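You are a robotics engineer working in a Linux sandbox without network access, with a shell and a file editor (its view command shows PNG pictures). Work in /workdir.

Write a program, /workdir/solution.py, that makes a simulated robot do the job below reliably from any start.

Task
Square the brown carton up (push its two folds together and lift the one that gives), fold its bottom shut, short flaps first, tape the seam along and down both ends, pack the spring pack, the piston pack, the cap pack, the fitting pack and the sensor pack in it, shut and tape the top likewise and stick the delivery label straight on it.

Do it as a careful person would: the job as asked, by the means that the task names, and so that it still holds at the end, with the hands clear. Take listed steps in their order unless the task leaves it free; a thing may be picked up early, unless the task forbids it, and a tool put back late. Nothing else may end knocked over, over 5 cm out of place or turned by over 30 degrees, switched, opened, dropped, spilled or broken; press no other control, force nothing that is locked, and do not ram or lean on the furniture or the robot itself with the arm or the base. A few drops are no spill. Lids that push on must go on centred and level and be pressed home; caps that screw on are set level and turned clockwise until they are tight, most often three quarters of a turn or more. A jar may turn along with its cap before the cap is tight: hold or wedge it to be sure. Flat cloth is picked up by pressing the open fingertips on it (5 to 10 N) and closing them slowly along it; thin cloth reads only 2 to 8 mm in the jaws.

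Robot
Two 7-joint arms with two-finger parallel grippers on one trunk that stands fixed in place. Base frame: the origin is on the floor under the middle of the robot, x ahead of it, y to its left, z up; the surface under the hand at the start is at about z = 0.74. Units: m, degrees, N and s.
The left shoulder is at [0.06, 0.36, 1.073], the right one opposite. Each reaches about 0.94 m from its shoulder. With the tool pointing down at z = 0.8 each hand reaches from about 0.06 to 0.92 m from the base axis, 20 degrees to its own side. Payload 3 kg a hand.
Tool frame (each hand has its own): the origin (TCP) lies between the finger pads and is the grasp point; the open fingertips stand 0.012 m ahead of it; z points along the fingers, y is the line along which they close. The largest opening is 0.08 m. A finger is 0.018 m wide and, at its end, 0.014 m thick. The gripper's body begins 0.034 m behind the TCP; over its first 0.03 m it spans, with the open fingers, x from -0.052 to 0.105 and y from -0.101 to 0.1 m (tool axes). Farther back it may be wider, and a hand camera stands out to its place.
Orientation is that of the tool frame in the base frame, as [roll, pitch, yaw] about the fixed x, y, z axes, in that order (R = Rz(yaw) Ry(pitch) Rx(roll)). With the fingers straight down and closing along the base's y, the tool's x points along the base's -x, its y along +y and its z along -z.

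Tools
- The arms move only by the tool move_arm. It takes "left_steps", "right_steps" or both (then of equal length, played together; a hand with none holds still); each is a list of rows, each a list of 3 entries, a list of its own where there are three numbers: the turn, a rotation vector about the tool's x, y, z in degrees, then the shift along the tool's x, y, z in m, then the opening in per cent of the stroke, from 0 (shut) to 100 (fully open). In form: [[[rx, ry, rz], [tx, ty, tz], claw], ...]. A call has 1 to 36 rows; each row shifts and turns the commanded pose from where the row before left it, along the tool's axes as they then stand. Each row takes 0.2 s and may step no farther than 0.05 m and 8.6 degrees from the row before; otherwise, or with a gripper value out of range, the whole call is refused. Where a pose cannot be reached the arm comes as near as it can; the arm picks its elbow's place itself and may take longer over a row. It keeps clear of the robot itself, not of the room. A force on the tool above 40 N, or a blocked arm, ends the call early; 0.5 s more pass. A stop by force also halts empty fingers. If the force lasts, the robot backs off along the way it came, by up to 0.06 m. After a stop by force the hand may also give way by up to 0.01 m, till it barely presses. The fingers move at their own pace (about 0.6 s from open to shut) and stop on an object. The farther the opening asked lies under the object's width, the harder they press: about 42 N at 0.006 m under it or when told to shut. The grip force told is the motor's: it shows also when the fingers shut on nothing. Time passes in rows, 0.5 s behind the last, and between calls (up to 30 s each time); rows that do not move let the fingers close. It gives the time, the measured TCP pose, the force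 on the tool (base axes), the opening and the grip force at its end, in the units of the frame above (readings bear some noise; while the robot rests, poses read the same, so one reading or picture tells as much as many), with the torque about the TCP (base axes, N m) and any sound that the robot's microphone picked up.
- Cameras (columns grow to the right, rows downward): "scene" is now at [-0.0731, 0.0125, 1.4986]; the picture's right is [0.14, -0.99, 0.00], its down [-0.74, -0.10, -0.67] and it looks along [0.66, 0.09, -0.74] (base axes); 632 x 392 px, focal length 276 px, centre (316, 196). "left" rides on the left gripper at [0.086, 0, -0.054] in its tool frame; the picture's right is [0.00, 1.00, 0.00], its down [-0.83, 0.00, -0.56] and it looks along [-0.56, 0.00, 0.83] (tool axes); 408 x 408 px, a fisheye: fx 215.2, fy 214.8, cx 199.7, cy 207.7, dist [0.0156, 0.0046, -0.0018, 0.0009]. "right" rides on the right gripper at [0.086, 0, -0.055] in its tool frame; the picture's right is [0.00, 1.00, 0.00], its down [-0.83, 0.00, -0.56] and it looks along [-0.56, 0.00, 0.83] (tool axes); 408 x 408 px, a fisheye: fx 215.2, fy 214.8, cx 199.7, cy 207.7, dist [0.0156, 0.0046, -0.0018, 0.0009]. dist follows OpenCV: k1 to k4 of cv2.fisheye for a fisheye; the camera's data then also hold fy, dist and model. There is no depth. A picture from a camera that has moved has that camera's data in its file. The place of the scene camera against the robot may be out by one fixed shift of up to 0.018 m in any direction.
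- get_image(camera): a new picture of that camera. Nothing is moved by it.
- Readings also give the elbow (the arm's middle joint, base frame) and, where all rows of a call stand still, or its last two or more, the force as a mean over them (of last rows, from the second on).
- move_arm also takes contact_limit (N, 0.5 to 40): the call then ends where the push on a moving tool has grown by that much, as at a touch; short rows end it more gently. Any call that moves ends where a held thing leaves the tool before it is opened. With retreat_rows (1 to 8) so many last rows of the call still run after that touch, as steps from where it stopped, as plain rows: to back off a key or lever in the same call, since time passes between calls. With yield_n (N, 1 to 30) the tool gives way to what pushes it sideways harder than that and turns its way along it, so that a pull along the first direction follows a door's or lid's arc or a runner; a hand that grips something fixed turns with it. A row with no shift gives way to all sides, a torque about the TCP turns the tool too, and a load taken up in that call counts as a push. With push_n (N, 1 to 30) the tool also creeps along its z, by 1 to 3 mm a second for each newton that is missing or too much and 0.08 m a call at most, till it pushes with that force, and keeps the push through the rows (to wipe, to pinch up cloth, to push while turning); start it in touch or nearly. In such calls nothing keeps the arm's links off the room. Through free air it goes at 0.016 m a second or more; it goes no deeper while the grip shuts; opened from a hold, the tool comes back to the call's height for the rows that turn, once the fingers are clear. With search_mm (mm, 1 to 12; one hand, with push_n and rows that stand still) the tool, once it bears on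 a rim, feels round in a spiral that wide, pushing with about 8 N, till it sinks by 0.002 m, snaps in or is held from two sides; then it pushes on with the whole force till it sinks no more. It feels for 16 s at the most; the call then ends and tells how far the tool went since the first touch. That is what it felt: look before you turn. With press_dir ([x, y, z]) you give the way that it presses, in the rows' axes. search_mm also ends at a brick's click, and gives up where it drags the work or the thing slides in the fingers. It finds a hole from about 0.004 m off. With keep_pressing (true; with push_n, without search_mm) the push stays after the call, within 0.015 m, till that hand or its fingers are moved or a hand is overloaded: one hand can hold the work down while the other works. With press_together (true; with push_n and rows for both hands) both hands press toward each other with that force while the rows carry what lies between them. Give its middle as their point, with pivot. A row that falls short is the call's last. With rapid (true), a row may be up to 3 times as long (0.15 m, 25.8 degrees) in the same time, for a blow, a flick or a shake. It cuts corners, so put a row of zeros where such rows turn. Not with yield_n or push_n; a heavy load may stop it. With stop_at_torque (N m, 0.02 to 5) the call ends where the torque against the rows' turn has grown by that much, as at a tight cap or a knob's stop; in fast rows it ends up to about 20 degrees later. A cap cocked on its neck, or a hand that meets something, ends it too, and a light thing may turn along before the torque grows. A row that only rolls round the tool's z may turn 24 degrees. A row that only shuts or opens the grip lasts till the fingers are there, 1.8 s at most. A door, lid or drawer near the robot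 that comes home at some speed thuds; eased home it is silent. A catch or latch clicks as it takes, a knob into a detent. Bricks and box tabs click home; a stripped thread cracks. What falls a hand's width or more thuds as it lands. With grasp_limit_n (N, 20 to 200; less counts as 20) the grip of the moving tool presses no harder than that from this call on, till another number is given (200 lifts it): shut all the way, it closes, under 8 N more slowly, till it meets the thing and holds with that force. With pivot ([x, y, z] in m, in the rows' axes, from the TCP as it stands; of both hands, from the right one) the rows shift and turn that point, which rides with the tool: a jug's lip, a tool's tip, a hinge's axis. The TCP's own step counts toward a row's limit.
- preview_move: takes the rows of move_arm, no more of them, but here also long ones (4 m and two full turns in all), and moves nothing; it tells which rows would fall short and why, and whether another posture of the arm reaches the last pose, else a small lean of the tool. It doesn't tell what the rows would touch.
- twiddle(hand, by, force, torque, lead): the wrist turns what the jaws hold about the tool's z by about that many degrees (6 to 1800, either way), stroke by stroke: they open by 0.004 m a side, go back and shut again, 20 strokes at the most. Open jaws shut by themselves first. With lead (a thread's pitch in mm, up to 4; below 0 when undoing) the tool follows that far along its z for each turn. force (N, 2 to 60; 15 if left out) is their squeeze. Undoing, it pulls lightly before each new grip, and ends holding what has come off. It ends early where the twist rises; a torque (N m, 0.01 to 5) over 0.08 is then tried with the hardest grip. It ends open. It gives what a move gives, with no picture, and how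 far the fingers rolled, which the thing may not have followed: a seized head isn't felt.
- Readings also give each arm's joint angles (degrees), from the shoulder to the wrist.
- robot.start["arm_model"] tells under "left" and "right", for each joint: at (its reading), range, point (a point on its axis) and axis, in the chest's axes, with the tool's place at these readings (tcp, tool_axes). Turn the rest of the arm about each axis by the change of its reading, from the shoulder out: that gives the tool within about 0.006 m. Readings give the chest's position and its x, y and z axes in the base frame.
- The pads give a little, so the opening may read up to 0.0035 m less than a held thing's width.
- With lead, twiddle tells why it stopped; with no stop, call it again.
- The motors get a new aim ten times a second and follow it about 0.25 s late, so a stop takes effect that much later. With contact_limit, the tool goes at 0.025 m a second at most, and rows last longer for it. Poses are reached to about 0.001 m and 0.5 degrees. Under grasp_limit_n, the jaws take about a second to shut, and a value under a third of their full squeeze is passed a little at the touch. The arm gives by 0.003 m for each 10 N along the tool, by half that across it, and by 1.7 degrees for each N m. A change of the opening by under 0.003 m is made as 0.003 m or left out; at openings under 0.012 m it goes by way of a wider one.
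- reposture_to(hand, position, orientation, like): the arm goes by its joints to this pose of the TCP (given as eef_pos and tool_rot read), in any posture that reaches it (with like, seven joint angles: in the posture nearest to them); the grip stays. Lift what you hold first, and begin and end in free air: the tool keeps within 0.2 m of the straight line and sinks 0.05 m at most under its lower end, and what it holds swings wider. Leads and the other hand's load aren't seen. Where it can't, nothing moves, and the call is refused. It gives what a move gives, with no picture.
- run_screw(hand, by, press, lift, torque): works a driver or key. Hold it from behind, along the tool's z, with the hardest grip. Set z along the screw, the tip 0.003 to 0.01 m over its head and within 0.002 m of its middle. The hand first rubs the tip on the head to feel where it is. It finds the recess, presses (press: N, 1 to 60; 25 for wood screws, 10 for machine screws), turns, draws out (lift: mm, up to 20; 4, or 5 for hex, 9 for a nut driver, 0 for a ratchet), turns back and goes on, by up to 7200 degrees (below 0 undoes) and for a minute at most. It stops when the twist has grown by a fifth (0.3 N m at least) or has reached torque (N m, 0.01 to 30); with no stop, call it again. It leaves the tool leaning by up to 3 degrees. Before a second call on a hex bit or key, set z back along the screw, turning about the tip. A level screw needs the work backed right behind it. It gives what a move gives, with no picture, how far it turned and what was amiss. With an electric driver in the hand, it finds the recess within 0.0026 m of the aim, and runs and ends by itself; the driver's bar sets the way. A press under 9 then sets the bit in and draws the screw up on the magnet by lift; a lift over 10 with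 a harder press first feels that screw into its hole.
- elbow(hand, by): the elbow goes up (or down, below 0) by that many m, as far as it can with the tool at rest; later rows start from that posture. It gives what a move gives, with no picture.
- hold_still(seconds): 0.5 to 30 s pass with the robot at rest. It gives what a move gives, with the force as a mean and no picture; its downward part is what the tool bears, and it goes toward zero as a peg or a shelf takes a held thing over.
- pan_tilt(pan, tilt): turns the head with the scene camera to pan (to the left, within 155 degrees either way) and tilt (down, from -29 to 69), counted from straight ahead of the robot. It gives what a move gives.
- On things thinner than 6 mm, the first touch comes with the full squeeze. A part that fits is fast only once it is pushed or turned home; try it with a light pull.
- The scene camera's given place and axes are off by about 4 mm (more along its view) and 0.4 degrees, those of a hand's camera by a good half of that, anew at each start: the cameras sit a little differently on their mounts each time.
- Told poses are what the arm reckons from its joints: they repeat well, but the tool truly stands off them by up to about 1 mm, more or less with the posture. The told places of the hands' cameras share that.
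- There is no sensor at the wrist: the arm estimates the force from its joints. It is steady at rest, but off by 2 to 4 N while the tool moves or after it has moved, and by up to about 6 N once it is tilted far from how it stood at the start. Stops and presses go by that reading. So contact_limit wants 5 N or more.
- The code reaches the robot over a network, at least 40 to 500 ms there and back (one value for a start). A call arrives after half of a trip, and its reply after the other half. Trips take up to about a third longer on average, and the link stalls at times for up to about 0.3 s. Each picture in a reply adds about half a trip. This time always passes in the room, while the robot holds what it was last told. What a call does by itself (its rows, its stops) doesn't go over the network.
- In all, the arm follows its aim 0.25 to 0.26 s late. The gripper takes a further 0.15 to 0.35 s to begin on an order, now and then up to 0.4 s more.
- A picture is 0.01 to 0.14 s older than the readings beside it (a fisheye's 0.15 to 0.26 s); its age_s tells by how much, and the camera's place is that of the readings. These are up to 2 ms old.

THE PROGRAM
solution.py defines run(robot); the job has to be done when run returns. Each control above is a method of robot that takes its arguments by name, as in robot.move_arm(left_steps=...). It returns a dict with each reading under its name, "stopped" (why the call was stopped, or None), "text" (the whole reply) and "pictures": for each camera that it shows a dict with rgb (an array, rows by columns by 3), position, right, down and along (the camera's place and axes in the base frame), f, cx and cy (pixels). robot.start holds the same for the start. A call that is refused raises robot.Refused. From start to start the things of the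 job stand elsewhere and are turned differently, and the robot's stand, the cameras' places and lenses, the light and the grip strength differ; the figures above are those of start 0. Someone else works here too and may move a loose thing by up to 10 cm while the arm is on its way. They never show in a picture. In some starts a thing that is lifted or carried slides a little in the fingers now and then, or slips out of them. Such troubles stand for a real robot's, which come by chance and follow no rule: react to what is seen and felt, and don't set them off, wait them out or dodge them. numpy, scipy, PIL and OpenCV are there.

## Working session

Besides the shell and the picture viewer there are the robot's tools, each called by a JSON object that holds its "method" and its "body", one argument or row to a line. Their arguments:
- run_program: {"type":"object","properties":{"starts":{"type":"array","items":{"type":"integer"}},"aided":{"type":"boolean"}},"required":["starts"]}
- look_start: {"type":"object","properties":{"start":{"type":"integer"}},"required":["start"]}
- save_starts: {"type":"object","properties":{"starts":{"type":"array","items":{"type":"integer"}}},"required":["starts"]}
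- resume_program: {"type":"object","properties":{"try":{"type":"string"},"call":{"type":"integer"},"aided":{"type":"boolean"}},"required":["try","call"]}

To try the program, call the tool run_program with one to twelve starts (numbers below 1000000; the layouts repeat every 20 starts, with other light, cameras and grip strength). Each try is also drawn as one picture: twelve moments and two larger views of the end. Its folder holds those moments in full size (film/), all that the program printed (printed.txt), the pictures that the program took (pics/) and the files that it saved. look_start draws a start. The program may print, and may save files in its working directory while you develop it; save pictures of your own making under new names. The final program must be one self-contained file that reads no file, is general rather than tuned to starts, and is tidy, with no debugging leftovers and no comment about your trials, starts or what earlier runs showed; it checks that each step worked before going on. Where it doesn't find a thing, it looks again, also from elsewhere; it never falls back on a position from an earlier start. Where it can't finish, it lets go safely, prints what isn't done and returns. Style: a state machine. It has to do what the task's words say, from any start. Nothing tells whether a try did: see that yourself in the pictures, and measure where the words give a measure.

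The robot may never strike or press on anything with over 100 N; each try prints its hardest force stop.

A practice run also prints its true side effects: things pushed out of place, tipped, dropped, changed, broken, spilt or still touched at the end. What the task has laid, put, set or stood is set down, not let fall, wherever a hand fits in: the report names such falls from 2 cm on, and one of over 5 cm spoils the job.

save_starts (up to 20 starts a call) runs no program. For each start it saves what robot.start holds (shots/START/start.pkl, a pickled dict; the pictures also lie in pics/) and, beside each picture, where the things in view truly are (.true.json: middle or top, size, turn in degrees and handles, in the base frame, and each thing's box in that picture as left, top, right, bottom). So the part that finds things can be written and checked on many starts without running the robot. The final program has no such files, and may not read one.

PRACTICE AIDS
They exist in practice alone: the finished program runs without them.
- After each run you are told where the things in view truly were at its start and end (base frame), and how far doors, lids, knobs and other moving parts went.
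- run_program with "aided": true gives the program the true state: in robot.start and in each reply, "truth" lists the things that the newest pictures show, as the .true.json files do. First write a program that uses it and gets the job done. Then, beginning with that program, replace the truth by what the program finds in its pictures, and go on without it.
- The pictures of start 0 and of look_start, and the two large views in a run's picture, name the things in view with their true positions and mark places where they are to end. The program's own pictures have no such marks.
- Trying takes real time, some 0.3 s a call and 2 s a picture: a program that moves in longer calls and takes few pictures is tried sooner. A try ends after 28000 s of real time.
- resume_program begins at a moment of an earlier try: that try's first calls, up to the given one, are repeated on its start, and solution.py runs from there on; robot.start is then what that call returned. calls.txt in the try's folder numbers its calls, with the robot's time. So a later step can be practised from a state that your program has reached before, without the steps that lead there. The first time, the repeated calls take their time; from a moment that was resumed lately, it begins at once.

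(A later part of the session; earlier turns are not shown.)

```bash
cd /workdir && cat src/20_poses.py src/30_arms.py
```

```text
# ------------------------------------------------------------- hand poses
#
# "box" is the spot of the standing carton, "upright" tells whether its top is up, and a side
# is 1 (left) or -1 (right). "wall" is the spot of the wall that the lying carton rests on.

TIP, HALF_FINGER = 0.0125, 0.009        # fingertip ahead of the TCP, half a finger's width
OPEN = 0.08
GRASP_DEPTH, PACKING_TILT = 0.003, 22   # tilted so, the hand's camera clears the box's wall
DOWN = aim(-Z, -X)
GUN_TILT = 17                           # the gun's handle then rests against the camera
GUN_GRIP = (-0.037, -0.016, 0.027)      # on the handle, in the lying gun's axes
ROLLER_RADIUS = 0.012
ROLLER = vec(-0.1795, -0.034, -0.002)   # from the grip, in the axes of a hand square to the gun


def watching(target, azimuth, lean=30, distance=0.3):
    """An open hand that points at a target from a compass direction, its camera on the low side."""
    return Pose(target, aim(leaning(-heading(azimuth), lean), heading(azimuth)), OPEN).backed(distance)


def park_pose(box, side):
    return watching(box.point(0, 0, 0.11), box.yaw + side * 130, 25, 0.32)


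def end_views(box, upright):
    """From these the right hand sees the near and the far end of the seam."""
    return (watching(box.point(-0.1, 0, HINGE[upright]), box.yaw - 160, 15, 0.18),
            watching(box.point(0.135, 0, HINGE[upright]), box.yaw - 25, 10, 0.13))


def aside_pose(side):
    return Pose(vec(0.5, 0.38 * side - 0.12, 1.1), DOWN, OPEN)


def flat_press(flat, rise):
    return Pose(flat.point(0, 0, FLAT[2] + rise), aim(-Z, -flat.along), OPEN).backed(TIP)


def wall_spot(flat):
    return flat.shifted(flat.left * WIDTH / 2)


def flat_spot(wall):
    return wall.shifted(-wall.left * WIDTH / 2)


def ridge(wall, skew):
    """The fold that rises as the carton opens."""
    return wall.point(0, -LENGTH / 2 - WIDTH * cos(skew) - CARD * sin(skew), 2 * CARD + WIDTH * sin(skew))


def fold_stop(wall, skew, standoff=0.0):
    """Fingers against the fold that stays down; they yield as the wall beside them rises."""
    room = max(0.0, 0.036 - 0.055 * cos(skew) / sin(skew))
    at = wall.point(0, LENGTH / 2 + 0.001 + CARD * sin(skew) + room + standoff, 0.0015)
    return placing(vec(-HALF_FINGER, 0, 0.012), at, aim(-Z, wall.left), 0.045)


def fold_push(wall, skew, depth):
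    """Fingers that push the rising fold toward the other and lift it by friction."""
    at = ridge(wall, skew) + wall.left * depth - 0.009 * Z
    return placing(vec(-HALF_FINGER, 0, 0.012), at, aim(-Z, -wall.left), 0.045)


def fold_nest(wall, skew, push, gap, roll=15):
    """One finger behind the raised fold, the other over the upper wall."""
    depth = OPEN * sin(roll) - gap
    out = max(-(depth - CARD * (1 + cos(skew))) * sin(roll) / cos(roll), -depth * cos(skew) / sin(skew))
    at = ridge(wall, skew) + wall.left * (push - out) - depth * Z
    return placing(vec(0, -OPEN / 2, TIP), at, aim(leaning(wall.left, roll), -wall.along), OPEN)


def hoist_pose(wall, skew):
    """Jaws over the near edge of the lying sleeve's upper flap."""
    at = wall.point(0.022 - SLEEVE / 2, -WIDTH * cos(skew), WIDTH * sin(skew) + 1.5 * CARD)
    return Pose(at, aim(wall.along, wall.left), 0.045)


def hanging_pose(box, skew):
    """The same grip once the sleeve hangs from that flap, now its left one."""
    at = box.point(WIDTH / 2 * cos(skew), WIDTH / 2 * sin(skew) + CARD / 2, SLEEVE - 0.022)
    return Pose(at, aim(-Z, -box.along))


def pinch_pose(box, upright, side, angle=0.0, skew=90.0, lift=0.0):
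    """Jaws over the edge of a long flap; the two hands are staggered to clear each other."""
    crease = box.point(side * (0.034 + WIDTH / 2 * cos(skew)), side * WIDTH / 2 * sin(skew), HINGE[upright] + lift)
    up = Z * cos(angle) - side * box.left * sin(angle)
    face = side * box.left * cos(angle) + Z * sin(angle)
    return Pose(crease + 0.06 * up + CARD / 2 * face, aim(-up, -box.along))


def flap_pose(crease, inward, angle, axes, radius, standoff):
    """Open fingertips on the outer face of a flap."""
    face = -inward * cos(angle) + Z * sin(angle)
    tips = crease + radius * (inward * sin(angle) + Z * cos(angle))
    tips = tips + (CARD + standoff + HALF_FINGER * abs(axes[:, 0] @ face)) * face
    return Pose(tips, axes, OPEN).backed(TIP)


def short_flap_pose(box, upright, end, angle, rise=0.0):
    """Both fingertips on the edge of the near (-1) or the far (1) short flap."""
    radius = np.interp(angle, [40, 90], [FLAP, FLAP - 0.008])
    edge = box.point(end * (LENGTH / 2 - radius * sin(angle) + CARD / 2 * cos(angle)), 0,
                     HINGE[upright] - SHORT_DROP + FLAP * cos(angle) + CARD * sin(angle) + rise)
    return Pose(edge, aim(-Z, -box.along), OPEN).backed(TIP)


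def long_flap_pose(box, upright, side, angle, standoff=0.0):
    inward = -side * box.left
    crease = box.point(-side * 0.045, side * WIDTH / 2, HINGE[upright])
    return flap_pose(crease, inward, angle, aim(leaning(inward, 47), box.left), 0.048, standoff)


def short_flaps_hold(box, upright, rise):
    """The shut fingers between the short flaps, the edge of the hand's body on both."""
    edge = box.point(0, -0.022, HINGE[upright] + rise)
    return placing(vec(-0.019, 0, -0.034), edge, aim(leaning(box.left, 48), box.left), 0.0)


def hug_pose(box, upright, side, gap):
    """The sides of the open fingertips against the upper edge of a long wall."""
    at = box.point(0, side * (WIDTH / 2 + CARD + gap), HINGE[upright] - 0.009)
    return placing(vec(-HALF_FINGER, 0, TIP), at, aim(-Z, side * box.left), OPEN)


def seam_hold(box, upright, rise):
    """One fingertip on each long flap, at the near end."""
    at = box.point(-0.078, 0, HINGE[upright] + CARD + rise)
    opening = np.interp(rise, [0.012, 0.055], [0.055, OPEN])
    return placing(vec(HALF_FINGER, 0, TIP), at, aim(leaning(box.along, 20), -box.along), opening)


def edge_hold(box, upright, rise):
    """Both fingertips on the shut left flap, clear of the seam."""
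    crease = box.point(0.02, WIDTH / 2, HINGE[upright])
    return flap_pose(crease, -box.left, 90, aim(leaning(-box.left, 35), box.left), 0.025, rise)


def gun_grasp(gun):
    return Pose(gun.point(*GUN_GRIP), aim(-Z, -gun.along) @ turn(Y, -GUN_TILT))


def gun_end_grasp(gun, side, toward):
    """Jaws on the end of the handle, the camera toward the head (1) or away from it (-1)."""
    return Pose(gun.point(-0.135, -0.016 * side, 0.029 if side > 0 else 0.018), aim(-Z, toward * gun.along), 0.045)


def skimming(pose):
    """The pose at the height at which the held gun just clears the table."""
    lying = gun_grasp(Spot(0, 0, 0))
    rims = np.vstack([block.rim(height) for block in gun_blocks(Spot(0, 0, 0)) for height in block.height])
    corners = (rims - lying.at) @ lying.axes
    return pose.at_height(TABLE + 0.025 - (corners @ pose.axes[2]).min())


def gun_axes(box, lean):
    """The axes of a hand square to the gun, whose head points down and leans to the far end."""
    head = leaning(box.along, lean)
    return np.column_stack([-head, np.cross(box.left, -head), box.left])


def roller_pose(box, upright, along, rise, lean, slack=0.0):
    """The gun with its roller's axis so far along the seam and so high over the shut flaps.

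    By the slack, the roller stands farther out of the hand than it should.
    """
    axes = gun_axes(box, lean)
    roller = box.point(along, 0, HINGE[upright] + CARD + rise)
    return Pose(roller - axes @ (ROLLER - slack * X), axes @ turn(Y, -GUN_TILT))


def squeeze_pose(middle, box, side, roll, gap):
    """Open fingertips on a long wall; roll turns the camera from up (0) over near (-90) to down."""
    tilt = np.interp(roll, [-180, -90, -30, 0], [-8, 0, 0, 10])
    axes = aim(-side * box.left, Z * cos(roll) + box.along * sin(roll)) @ turn(Y, -tilt)
    reach = TIP * cos(tilt) + HALF_FINGER * abs(sin(tilt))
    return Pose(middle + side * box.left * (WIDTH / 2 + CARD + gap + reach), axes, OPEN)


def gripped_size(pack, turned):
    return pack.length if turned % 180 else pack.width


def pack_grasp(pack, turned, tilt):
    """Jaws on a pack's upper edge; turned by 0 or 180 they take it across its width."""
    camera = heading(pack.spot.yaw + turned)
    return Pose(pack.spot.point(0, 0, pack.height - GRASP_DEPTH), aim(leaning(camera, tilt), camera),
                min(OPEN, gripped_size(pack, turned) + 0.018))


def drag_pose(pack, azimuth, camera, roll):
    """One open fingertip on a pack's top; the other one hangs beside it, clear of the table."""
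    roll = min(roll, math.degrees(math.asin((pack.height - 0.008) / 0.091)))
    axes = aim(leaning(heading(azimuth), roll), heading(azimuth + camera))
    return placing(vec(0, math.copysign(OPEN / 2, axes[2, 1]), TIP), pack.spot.point(0, 0, pack.height), axes, OPEN)


def packing_pitch(along):
    """To get to the near end of the box, the fingers have to point there."""
    return np.interp(along, [-0.042, -0.029, -0.015], [28, 18, 0])


def packing_pose(box, pack, along, left, floor):
    """A held pack just over a floor in the box."""
    pitch = packing_pitch(along)
    axes = turn(box.left, pitch) @ aim(leaning(-box.left, PACKING_TILT), -box.left)
    rise = 0.003 + (pack.height - GRASP_DEPTH) * cos(pitch) + pack.width / 2 * sin(pitch)
    return Pose(box.point(along, left, floor + rise), axes)


def landed(box, pack, along, left, floor):
    """How the pack lies once it is let go there."""
    x, y, _ = box.point(along - np.interp(packing_pitch(along), [0, 18], [0, 0.012]), left)
    return pack._replace(spot=Spot(x, y, box.yaw + 90), floor=floor)


def inspecting_pose(box):
    return Pose(box.point(0, 0.03, 0.25), aim(leaning(-box.left, PACKING_TILT), -box.left), OPEN)


def label_spot(box):
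    """The label belongs lengthwise on one half of the top."""
    return box.shifted(-0.036 * box.left)


def label_jaw(label, height, forward, up, slope, opening):
    """The lower fingertip at a place counted from the label's first fold; the fingers slope down."""
    axes = aim(leaning(label.along, 90 - slope), label.left)
    at = label.point(forward - LABEL_PANEL / 2, 0, height + up)
    return placing(vec(0, math.copysign(opening / 2, -axes[2, 1]), TIP), at, axes, opening)


def label_press(label, height, along, lean):
    """Two fingertips side by side on the label, the hand leaning toward its far right corner."""
    outward = heading(label.yaw - 30)
    axes = aim(leaning(-outward, lean), outward)
    return placing(vec(HALF_FINGER, 0, TIP), label.point(along, 0, height), axes, 0.012)
# ------------------------------------------------------------------ motion

TWIST_MIDDLE = {"left": -45, "right": 45}


def swing_twist(hand, axes):
    """Splits an orientation into the lean of the fingers and the wrist's turn within its range."""
    axis = np.cross(-Z, axes[:, 2])
    size = np.linalg.norm(axis)
    swing = axis / max(size, 1e-9) * math.degrees(math.atan2(size, -axes[2, 2]))
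    camera = turn(swing, -1) @ axes[:, 0]
    twist = math.degrees(math.atan2(-camera[1], -camera[0]))
    return np.append(swing, TWIST_MIDDLE[hand] + wrap(twist - TWIST_MIDDLE[hand]))


def between(hand, first, last, count):
    """Even steps from one pose to another that never wind the wrist past its range."""
    places = np.linspace(first.at, last.at, count + 1)[1:]
    angles = np.linspace(swing_twist(hand, first.axes), swing_twist(hand, last.axes), count + 1)[1:]
    opening = first.opening if last.opening is None else last.opening
    return [Pose(at, turn(a[:3], 1) @ turn(Z, a[3]) @ DOWN, opening) for at, a in zip(places, angles)]


def steps_needed(hand, first, last, step):
    change = swing_twist(hand, last.axes) - swing_twist(hand, first.axes)
    turning = np.linalg.norm(change[:3]) + abs(change[3])
    return max(1, math.ceil(np.linalg.norm(last.at - first.at) / step), math.ceil(turning / 8.4))


def row(first, last):
    """The row of move_arm that leads from one pose to the next."""
    return [Rotation.from_matrix(first.axes.T @ last.axes).as_rotvec(degrees=True).tolist(),
            ((last.at - first.at) @ first.axes).tolist(), float(np.clip(100 * last.opening / OPEN, 0, 100))]


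def deviation(first, last):
    turned = Rotation.from_matrix(first.axes.T @ last.axes).magnitude()
    return np.linalg.norm(first.at - last.at), math.degrees(turned)


class Trouble(Exception):
    """A step did not go as it should."""


class Arms:
    """Leads the hands through poses and keeps track of where they were last told to be."""

    def __init__(self, robot):
        self.robot, self.reading = robot, robot.start
        self.aims = {hand: self.pose(hand) for hand in HANDS}
        self.easy_posture = {hand: self.reading[f"{hand}_joint angles"] for hand in HANDS}
        self.casts = {}
        self.lost_hold, self.short = False, []  # a load fell; the hands whose joints held them back
        self.heard = ""                         # during the last move

    def pose(self, hand):
        axes = Rotation.from_euler("xyz", self.reading[f"{hand}_tool_rot"], degrees=True).as_matrix()
        return Pose(vec(*self.reading[f"{hand}_eef_pos"]), axes, self.reading[f"{hand}_opening"])

    def force(self, hand):
        return vec(*self.reading[f"{hand}_ft_force"])

    def opening(self, hand):
        return self.reading[f"{hand}_opening"]

    def grip_force(self, hand):
        return self.reading[f"{hand}_gripper_force"]

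    def resync(self, hand):
        self.aims[hand] = self.pose(hand).opened(self.aims[hand].opening)

    def move(self, ways, step=0.045, **options):
        """Plays equally long lists of poses, given by hand. True if a contact limit ended it."""
        hands, stations = list(ways), list(zip(*ways.values()))
        self.heard = ""
        while stations:
            steps = [tuple(self.aims[hand] for hand in hands)]
            for station in stations:
                legs = list(zip(hands, steps[-1], station))
                count = max(steps_needed(*leg, step * 1.01) for leg in legs)
                steps += zip(*(between(*leg, count) for leg in legs))
            if self.play(dict(zip(hands, zip(*steps[:37]))), options):
                return True
            stations = steps[37:]
        return False

    def lead(self, hand, *poses, **options):
        return self.move({hand: poses}, **options)

    def lead_both(self, way, **options):
        """Plays the poses that a function gives for the left (1) and the right (-1) side."""
        return self.move({hand: way(SIDE[hand]) for hand in HANDS}, **options)

    def play(self, ways, options):
        rows = {f"{hand}_steps": [row(*leg) for leg in zip(way, way[1:])] for hand, way in ways.items()}
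        self.aims.update({hand: way[-1] for hand, way in ways.items()})
        self.reading = self.robot.move_arm(**rows, **options)
        self.heard += self.reading.get("heard", "")
        stop = self.reading["stopped"]
        self.lost_hold = "left the tool" in (stop or "")
        self.short = [hand for hand in ways if any(f"{hand} hand out of reach" in key for key in self.reading)]
        misses = {hand: deviation(self.aims[hand], self.pose(hand)) for hand in HANDS}
        for hand, (shift, turned) in misses.items():
            if stop or hand in self.short or shift > 0.007 + 0.0004 * np.linalg.norm(self.force(hand)) or turned > 5:
                self.resync(hand)
        if stop and ("contact_limit" not in options or self.lost_hold):
            raise Trouble(stop)
        if not stop and any(misses[hand][0] > 0.02 or misses[hand][1] > 8 for hand in ways):
            raise Trouble("a hand did not get to its pose")
        return bool(stop)

    def bear_down(self, hand, depth, give):
        """Lowers a hand by that depth, or till what it bears on makes the arm give by so much."""
        while True:
            lag = self.pose(hand).at[2] - self.aims[hand].at[2]
            step = min(depth, give - lag, 0.004)
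            if step < 0.001:
                break
            self.lead(hand, *[self.aims[hand].shifted(-step * Z)] * 3)
            depth -= step
        if lag < 0.0015:
            raise Trouble("the hand found nothing to bear down on")

    def wait(self, seconds):
        self.reading = self.robot.hold_still(seconds=seconds)

    def jaws(self, hands, opening, force=200):
        """Opens or shuts the jaws and waits till they are there or hold something."""
        for _ in range(3):
            self.move({hand: [self.aims[hand].opened(opening)] * 3 for hand in hands}, grasp_limit_n=force)
            if all(abs(self.opening(hand) - opening) < 0.002 and opening > 0
                   or self.grip_force(hand) > 12 for hand in hands):
                return

    def grip(self, hands, size, tolerance, force=200):
        self.jaws(hands, 0.0, force)
        if any(abs(self.opening(hand) - size) > tolerance for hand in hands):
            raise Trouble("the jaws did not close on what they were to hold")

    def reposture(self, hand, like, height=0.0):
        """Moves the joints till they stand most like the given ones; False if only the elbow could be raised.

        The hand stays where it is, or rises if it is under the height.
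        """
        x, y, z = self.reading[f"{hand}_eef_pos"]
        try:
            self.reading = self.robot.reposture_to(hand=hand, position=[x, y, max(z, height)],
                                                   orientation=self.reading[f"{hand}_tool_rot"], like=list(like))
            return True
        except self.robot.Refused:
            self.reading = self.robot.elbow(hand=hand, by=0.15)
            return False
        finally:
            self.resync(hand)

    def ease(self, hand):
        """Brings an arm whose joints have drifted back to a plain, elbow-up posture."""
        joints = self.reading[f"{hand}_joint angles"]
        if abs(joints[2]) > 50 or abs(joints[4]) > 100 or joints[5] < 5:
            self.reposture(hand, self.easy_posture[hand])

    def swing_out(self):
        """Swings the right elbow out, so that the left hand has room under that forearm."""
        for _ in range(2):
            joints = self.reading["right_joint angles"]
            if self.reposture("right", (joints[0] + joints[2] - 60, 45, 65, joints[3], -35, joints[5], joints[6] + 20)):
                return
            self.reposture("right", self.easy_posture["right"], 1.12)

    def look(self, *hands):
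        """A view from each of the hands, in which the other hand is masked as well."""
        self.move({hand: [self.aims[hand]] for hand in hands})
        views = []
        for hand in hands:
            self.resync(hand)
            view = View(self.robot.get_image(camera=hand)["pictures"][hand], self.pose(hand))
            view.hide(hand_faces(self.pose(HANDS[1 - HANDS.index(hand)]), HAND_PARTS))
            if hand not in self.casts:
                self.casts[hand] = view.table_cast()
            views.append(view.balance(self.casts[hand]))
        return views
```

```bash
cd /workdir && sed -n 296,316p src/50_job.py; cat dev/vl.py; cat dev/overlay.py; cat build; ls; ls -d */ | head; ls tries 2>/dev/null | tail -40
```

```text
        self.expect_lying(wall, 12)
        return self.align

    def square(self):
        """Raises the fold and bends the carton over past square, so that it stays open."""
        wall, skew, arms = self.wall, self.skew, self.arms

        def hands(angle, standoff, push, gap):
            return lambda side: fold_stop(wall, angle, standoff) if side > 0 else fold_nest(wall, angle, push, gap)
        self.go_both(lambda side: hands(skew, 0.008, -0.015, 0.006)(side).shifted(0.025 * Z))
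        arms.lead_both(lambda side: [hands(skew, 0.008, -0.015, 0.006)(side), hands(skew, 0, 0, 0.006)(side)],
                       step=0.01)
        self.expect_lying(wall, 90)
        arms.lead_both(lambda side: [hands(angle, 0, 0.003, np.interp(angle, [76, 90], [0.006, -0.008]))(side)
                                     for angle in sweep(skew, 90, 2.5)])
        away = fold_stop(wall, 90, 0.008)
        arms.lead("left", away, away.at_height(1.05), aside_pose(1))

        def bent(angle):
            slid = wall.shifted(-wall.left * np.interp(angle, [120, 133], [0, 0.025]))
            gap, roll = np.interp(angle, [95, 120], [-0.008, -0.002]), np.interp(angle, [110, 133], [15, 9])
import sys,glob,pickle,time
for f in ('00_base','10_vision','20_poses','30_arms','40_scene','50_job'): exec(compile(open(f'/workdir/src/{f}.py').read(),f,'exec'))
np.set_printoptions(linewidth=250,suppress=True,precision=3)
def _rich(o):
    if isinstance(o, tuple) and len(o) == 3 and isinstance(o[0], str) and o[0] == '@': return globals()[o[1]](*[_rich(x) for x in o[2]])
    if isinstance(o, (tuple, list)): return type(o)(_rich(x) for x in o)
    if type(o) is dict: return {k: _rich(v) for k, v in o.items()}
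    return o
def load(run,*calls):
    out=[]
    for c in calls:
        for f in sorted(glob.glob(f'/workdir/runs/{run}/v{c:03d}?.pkl')):
            pic,poses,cast=pickle.load(open(f,'rb')); me,other=_rich(poses)
            v=View(dict(pic,rgb=cv2.imdecode(pic['rgb'],1)),me); v.hide(hand_faces(other,HAND_PARTS)); out.append(v.balance(cast))
    return out
def snap(run,c): return _rich(pickle.load(open(f'/workdir/runs/{run}/snap{c:03d}.pkl','rb')))
def draw(path,views,faces,k=1.5):
    ims=[]
    for view in views:
        im=cv2.resize(np.clip(view.picture['rgb']*1.25*(0.6+0.4*view.free[...,None]),0,255).astype(np.uint8),None,fx=k,fy=k,interpolation=cv2.INTER_CUBIC)
        for f in faces:
            for o in view.project(np.concatenate([f[:,:,None],edge_points(f,6)],2)).reshape(len(f),-1,2):
                cv2.polylines(im,[np.round((o*k+(k-1)/2)*16).astype(np.int32)],True,(0,255,255),1,cv2.LINE_AA,4)
        ims.append(im[:int(374*k)])
    cv2.imwrite(path,np.hstack(ims)[...,::-1])
def sp(s): return 'None' if s is None else '(%.0f,%.0f)y%.1f'%(s.x*1000,s.y*1000,s.yaw)


# ======================================================= development overlay
import base64, builtins, pickle, sys, time, traceback
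np.set_printoptions(linewidth=250, suppress=True, precision=4)
_log = open('log.txt', 'w', buffering=1)
_st = dict(n=0, t0=time.time(), job=None, tr={})
def log(*a): builtins.print(*a, file=_log)
def print(*a):
    log('!!!!', *a); builtins.print(f"[{_st['n']}]", ' '.join(map(str, a))[:150])
def _plain(o):
    if isinstance(o, tuple) and hasattr(o, '_fields'): return ('@', type(o).__name__, [_plain(x) for x in o])
    if isinstance(o, (tuple, list)): return type(o)(_plain(x) for x in o)
    if type(o) is dict: return {k: _plain(v) for k, v in o.items()}
    return o
def _rich(o):
    if isinstance(o, tuple) and len(o) == 3 and isinstance(o[0], str) and o[0] == '@': return globals()[o[1]](*[_rich(x) for x in o[2]])
    if isinstance(o, (tuple, list)): return type(o)(_rich(x) for x in o)
    if type(o) is dict: return {k: _rich(v) for k, v in o.items()}
    return o
def _f(v, k=1, d=0): return '(' + ','.join('%.*f' % (d, x * k) for x in v) + ')'
def _truth(r):
    out = []
    for t in r.get('truth') or []:
        n = t['name'].replace('brown carton', 'C').replace(' flap', '').replace(' pack', '').replace('bottom', 'B').replace('top', 'T').replace(' ', '_')
        if 'now' in t: v, s = vec(t['now']) / 1.5, '%.0f' % t['now']
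        else: v, s = vec(*[x * 700 for x in t.get('centre', (0, 0, 0))], t.get('yaw') or 0, t.get('tilt') or 0), _f(t.get('centre', ()), 1000) + 'y%.0f' % (t.get('yaw') or 0) + ('t%.0f' % t['tilt'] if t.get('tilt') else '')
        if n not in _st['tr'] or abs(v - _st['tr'][n]).max() > 1:
            _st['tr'][n] = v; out.append(n + '=' + s)
    return ' '.join(out)
_KNOWN = None
class Proxy:
    def __init__(s, robot): s._r = robot; s.start = robot.start; s.Refused = robot.Refused
    def __getattr__(s, name):
        def call(**kw):
            fr = [f for f in traceback.extract_stack() if f.name not in ('call', '<lambda>', '<genexpr>', 'move', 'play', 'lead', 'lead_both', 'run', '_run', 'state', 'wrapped') and 'solution' in f.filename]
            where = '>'.join(f.name for f in fr[1:]) + ':%d' % fr[0].lineno if fr else ''
            _st['n'] += 1
            try: r = getattr(s._r, name)(**kw)
            except s.Refused as e: log(_st['n'], name, where, 'REFUSED', e); raise
            line = '%d %.0fs %s %s' % (_st['n'], r.get('time_s', -1), '' if name == 'move_arm' else name + ' ' + kw.get('camera', ''), where)
            job = _st['job']
            for h in HANDS:
                if h + '_steps' in kw or kw.get('hand') == h:
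                    p = Pose(vec(*r[h + '_eef_pos']), Rotation.from_euler('xyz', r[h + '_tool_rot'], degrees=True).as_matrix())
                    d = deviation(job.arms.aims[h], p); q = vec(*r[h + '_joint angles'])
                    m = np.minimum(q - vec(-164, -99, -164, 6, -164, -33, -209), vec(164, 99, 164, 174, 164, 179, 119) - q)
                    line += ' %s%s' % (h[0].upper(), _f(p.at, 1000))
                    if np.linalg.norm(r[h + '_ft_force']) > 3.5: line += 'F' + _f(r[h + '_ft_force'])
                    if d[0] > .002 or d[1] > 1.5: line += ' miss%.0f/%.0f' % (d[0] * 1000, d[1])
                    if r[h + '_gripper_force'] > 5: line += ' o%.1f/%.0fN' % (r[h + '_opening'] * 1000, r[h + '_gripper_force'])
                    if m.min() < 6 or d[0] > .012: line += ' q' + _f(q)
            if r.get('stopped'): line += ' STOP ' + r['stopped'][:110]
            extra = {k: v for k, v in r.items() if k not in s.start and k not in ('truth', 'pictures') and not any(w in k for w in ('mean', 'allow a turn', 'taken', 'stops so far', 'stopped in'))}
            if extra: line += ' ' + str(extra)[:220]
            log(line, _truth(r))
            return r
        return call
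def _draw(tag, views, faces):
    ims = []
    for view in views[-4:]:
        im = cv2.resize(np.clip(view.picture['rgb'] * 1.25 * (0.6 + 0.4 * view.free[..., None]), 0, 255).astype(np.uint8), None, fx=1.5, fy=1.5, interpolation=cv2.INTER_CUBIC)
        for f in faces:
            for o in view.project(np.concatenate([f[:, :, None], edge_points(f, 6)], 2)).reshape(len(f), -1, 2):
                cv2.polylines(im, [np.round((o * 1.5 + .25) * 16).astype(np.int32)], True, (0, 255, 255), 1, cv2.LINE_AA, 4)
        ims.append(im[:560])
    cv2.imwrite('f%03d_%s.jpg' % (_st['n'], tag), np.hstack(ims)[..., ::-1])
def _wrap(owner, name, after):
    get, put = (owner.get, owner.__setitem__) if isinstance(owner, dict) else (lambda n: getattr(owner, n), lambda n, v: setattr(owner, n, v))
    inner = get(name)
    def wrapped(*a, **k):
        r = inner(*a, **k); after(r, *a, **k); return r
    put(name, wrapped)
def _sp(s): return 'None' if s is None else '(%.0f,%.0f)y%.1f' % (s.x * 1000, s.y * 1000, s.yaw)
G = globals()
_wrap(G, 'find_carton', lambda r, views, faces, *a: (log('   SEE carton', _sp(r[0]), _f(r[1], 1, 1), 'q%.2f' % r[2]), _draw('carton', views, [faces(r[0], *r[1])])))
_wrap(G, 'find_pack', lambda r, views, ways, *a: (log('   SEE', ways[0].name, _sp(r and r.spot), r and r.height), len(views) == 1 and _draw('pack_' + ways[0].name[:3], views, [r.block().faces()] if r else [])))
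_wrap(G, 'find_gun', lambda r, views, *a: (log('   SEE gun', _sp(r[0]), r[1:]), _st['n'] > 20 and _draw('gun', views[-2:], [(edgewise_gun_faces if r[2] else gun_faces)(*r[:2])] if r[0] else [])))
_wrap(G, 'find_label', lambda r, views, *a: (log('   SEE label', _sp(r)), len(views) == 1 and _draw('label', views, [label_block(r, FEEDER[2]).faces()] if r else [])))
_wrap(G, 'find_label_on', lambda r, views, g, h: (log('   SEE stuck label', _sp(r), 'goal', _sp(g)), _draw('stuck', views, [label_block(r, h).faces()] if r else [])))
_wrap(G, 'tape_cover', lambda r, views, *a: (log('   SEE tape', _f(r, 1, 2)), _draw('tape', views, [])))
_wrap(Scene, 'survey', lambda r, s, views: (log('   SURVEY', r, _sp(s.leaflet), *[_sp(x) for x in (s.opening, s.work, s.taping)]), s.gun and s.label and _draw('survey', views, [p.block().faces() for p in s.packs.values() if p.spot] + [s.carton[1], gun_faces(s.gun), label_block(s.label, FEEDER[2]).faces()])))
def _keep(views, arms, *hands):
    for h, v in zip(hands, views):
        pic = dict(v.picture, rgb=cv2.imencode('.png', v.picture['rgb'])[1])
        pickle.dump((pic, _plain([arms.pose(h), arms.pose(HANDS[1 - HANDS.index(h)])]), arms.casts[h]), open('v%03d%s.pkl' % (_st['n'], h[0]), 'wb'))
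_wrap(Arms, 'look', _keep)
class Halt(BaseException): pass
def shot(name):
    r = _st['job'].arms.robot.get_image(camera='scene')
    cv2.imwrite('f%03d_%s.jpg' % (_st['n'], name), cv2.resize(r['pictures']['scene']['rgb'], None, fx=2, fy=2, interpolation=cv2.INTER_CUBIC)[..., ::-1])
def _state(name):
    inner = getattr(Job, name)
    def state(job):
        log('==== %s (call %d, real %.0f s)' % (name, _st['n'], time.time() - _st['t0']))
        if HALT and HALT(name, job): raise Halt
        d = dict(state=name, n=_st['n'], job={k: v for k, v in vars(job).items() if k not in ('arms', 'scene')}, scene=vars(job.scene),
                 arms={k: v for k, v in vars(job.arms).items() if k not in ('robot', 'reading')})
        pickle.dump(_plain(d), open('snap%03d.pkl' % _st['n'], 'wb'))
        try: return inner(job)
        except Trouble:
            shot('trouble'); _st['troubles'] = _st.get('troubles', 0) + 1
            if _st['troubles'] > MAX_TROUBLE: print('HALT', sys.exc_info()[1]); raise Halt
            raise
    state.__name__ = name
    setattr(Job, name, state)
for _n in STATES: _state(_n)
def run(robot):
    job = _st['job'] = Job(Proxy(robot)); first = job.survey
    if RESUME:
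        d = pickle.loads(base64.b64decode(RESUME)); d0 = d['job']['box']; d = _rich(d)
        vars(job).update(d['job']); vars(job.scene).update(d['scene']); vars(job.arms).update(d['arms'])
        job.packed = job.packed or []; job.box = job.box and len(d0[2]) == 6 and job.box._replace(far=job.box.near) or job.box
        if not isinstance(job.scene.leaflet, Spot): f = job.scene.leaflet; job.scene.leaflet = Spot(f[0], (f[1] + f[2]) / 2, 0)
        for h in HANDS: job.arms.resync(h)
        job.entries.clear(); first = getattr(job, FIRST or d['state']); _st['n'] = d['n']
    try: job.run(first)
    except Halt: print('halted')
    except Exception: print(traceback.format_exc()[-150:]); log(traceback.format_exc())
    print('real %.0f s' % (time.time() - _st['t0']))
_wrap(G, 'find_held_label', lambda r, views, hand: (log('   SEE held label', r), _draw('held', views, [held_label_faces(hand, *r)] if r is not None else [])))
#!/usr/bin/env python3
"""./build final | ./build [resume=RUN:CALL] [halt=EXPR] [trouble=N] [extra=FILE]"""
import sys,glob,base64,re
src='\n\n'.join(open(f).read().strip('\n')+'\n' for f in sorted(glob.glob('/workdir/src/*.py')))
if 'final' not in sys.argv:
    o=dict(a.split('=',1) for a in sys.argv[1:]); res=''
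    if 'resume' in o:
        r,c=o['resume'].split(':'); d,=glob.glob(f'/workdir/runs/{r}*'); res=base64.b64encode(open(f'{d}/snap{int(c):03d}.pkl','rb').read()).decode()
    states=sorted(set(re.findall(r'(?:return|else) self\.(\w+)(?= if|\n)',src[src.index('class Job'):]))&set(re.findall(r'    def (\w+)\(self\):',src))|{'survey'})
    src+=f"\n\nSTATES={states}\nMAX_TROUBLE={o.get('trouble',3)}\nHALT={'lambda name,job: '+o['halt'] if 'halt' in o else None}\nRESUME='{res}'\nFIRST={o.get('state')!r}\n"+open('/workdir/dev/overlay.py').read()
    if 'extra' in o: src+=open(o['extra']).read()
    print(states)
compile(src,'solution.py','exec'); open('/workdir/solution.py','w').write(src)
build
dev
last
lg
pics
runs
shots
solution.py
src
src_081
st
start0
v
dev/
pics/
runs/
shots/
src/
src_081/
start0/
v/
```

```bash
cd /workdir && ls runs | tail -30; cat runs/082_start202/printed.txt | head -40; grep -n "" runs/082_start202/calls.txt | sed -n 345,400p | cut -c1-200; ls runs/082_start202/pics | tail -60 | tr '\n' ' '
```

```text
081_start103
081_start108
081_start121
081_start82
081_start85
081_start86
081_start87
081_start92
081_start94
081_start96
081_start98
081_start99
082_start200
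082_start201
082_start202
082_start203
082_start204
082_start205
082_start206
082_start207
082_start208
082_start209
082_start210
082_start211
083_start202
083_start204
083_start205
083_start211
084_start205
085_start205
Trouble in state pack: the fingers met something on their way to the spring pack
Trouble in state pack: the fingers met something on their way to the spring pack
Trouble in state pack: the fingers met something on their way to the spring pack
Trouble in state pack: the fingers met something on their way to the spring pack
Not done: packing, folding its top shut, taping its top, sticking the label on
345:345 665.9 s get_image
346:346 670.4 s move_arm
347:347 671.1 s move_arm
348:348 671.2 s get_image
349:349 676.9 s move_arm
350:350 677.6 s move_arm
351:351 677.7 s get_image
352:352 679.6 s move_arm
353:353 681.4 s move_arm
354:354 683.1 s move_arm
355:355 684.1 s move_arm
356:356 685.3 s move_arm
357:357 687.2 s move_arm
358:358 689.0 s move_arm
359:359 690.3 s move_arm
360:360 691.1 s move_arm
361:361 691.1 s get_image
362:362 695.1 s move_arm
363:363 695.8 s move_arm
364:364 695.9 s get_image
365:365 697.2 s move_arm
366:366 698.8 s move_arm
367:367 699.7 s move_arm
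368:368 704.7 s move_arm
369:369 705.9 s move_arm
370:370 707.0 s move_arm
371:371 709.9 s move_arm
372:372 710.6 s move_arm
373:373 710.7 s get_image
374:374 715.3 s move_arm
375:375 716.0 s move_arm
376:376 716.1 s get_image
377:377 721.2 s move_arm
378:378 722.0 s move_arm
379:379 722.1 s get_image
380:380 726.6 s move_arm
381:381 727.4 s move_arm
382:382 727.4 s get_image
383:383 733.1 s move_arm
384:384 733.9 s move_arm
385:385 733.9 s get_image
386:386 738.4 s move_arm
387:387 739.2 s move_arm
388:388 739.3 s get_image
389:389 745.0 s move_arm
390:390 745.7 s move_arm
391:391 745.8 s get_image
392:392 747.5 s move_arm
393:393 749.7 s move_arm
394:394 750.9 s move_arm
395:395 752.1 s move_arm
281_right.json 281_right.png 290_left.json 290_left.png 291_right.json 291_right.png 305_left.json 305_left.png 306_right.json 306_right.png 319_left.json 319_left.png 320_right.json 320_right.png 323_left.json 323_left.png 332_left.json 332_left.png 335_left.json 335_left.png 339_left.json 339_left.png 342_left.json 342_left.png 345_left.json 345_left.png 355_left.json 355_left.png 358_left.json 358_left.png 368_left.json 368_left.png 378_left.json 378_left.png 381_left.json 381_left.png 391_left.json 391_left.png 394_left.json 394_left.png 397_left.json 397_left.png 408_left.json 408_left.png 411_left.json 411_left.png 420_left.json 420_left.png 423_left.json 423_left.png 426_left.json 426_left.png 430_left.json 430_left.png 433_left.json 433_left.png 436_left.json 436_left.png 439_left.json 439_left.png 
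```

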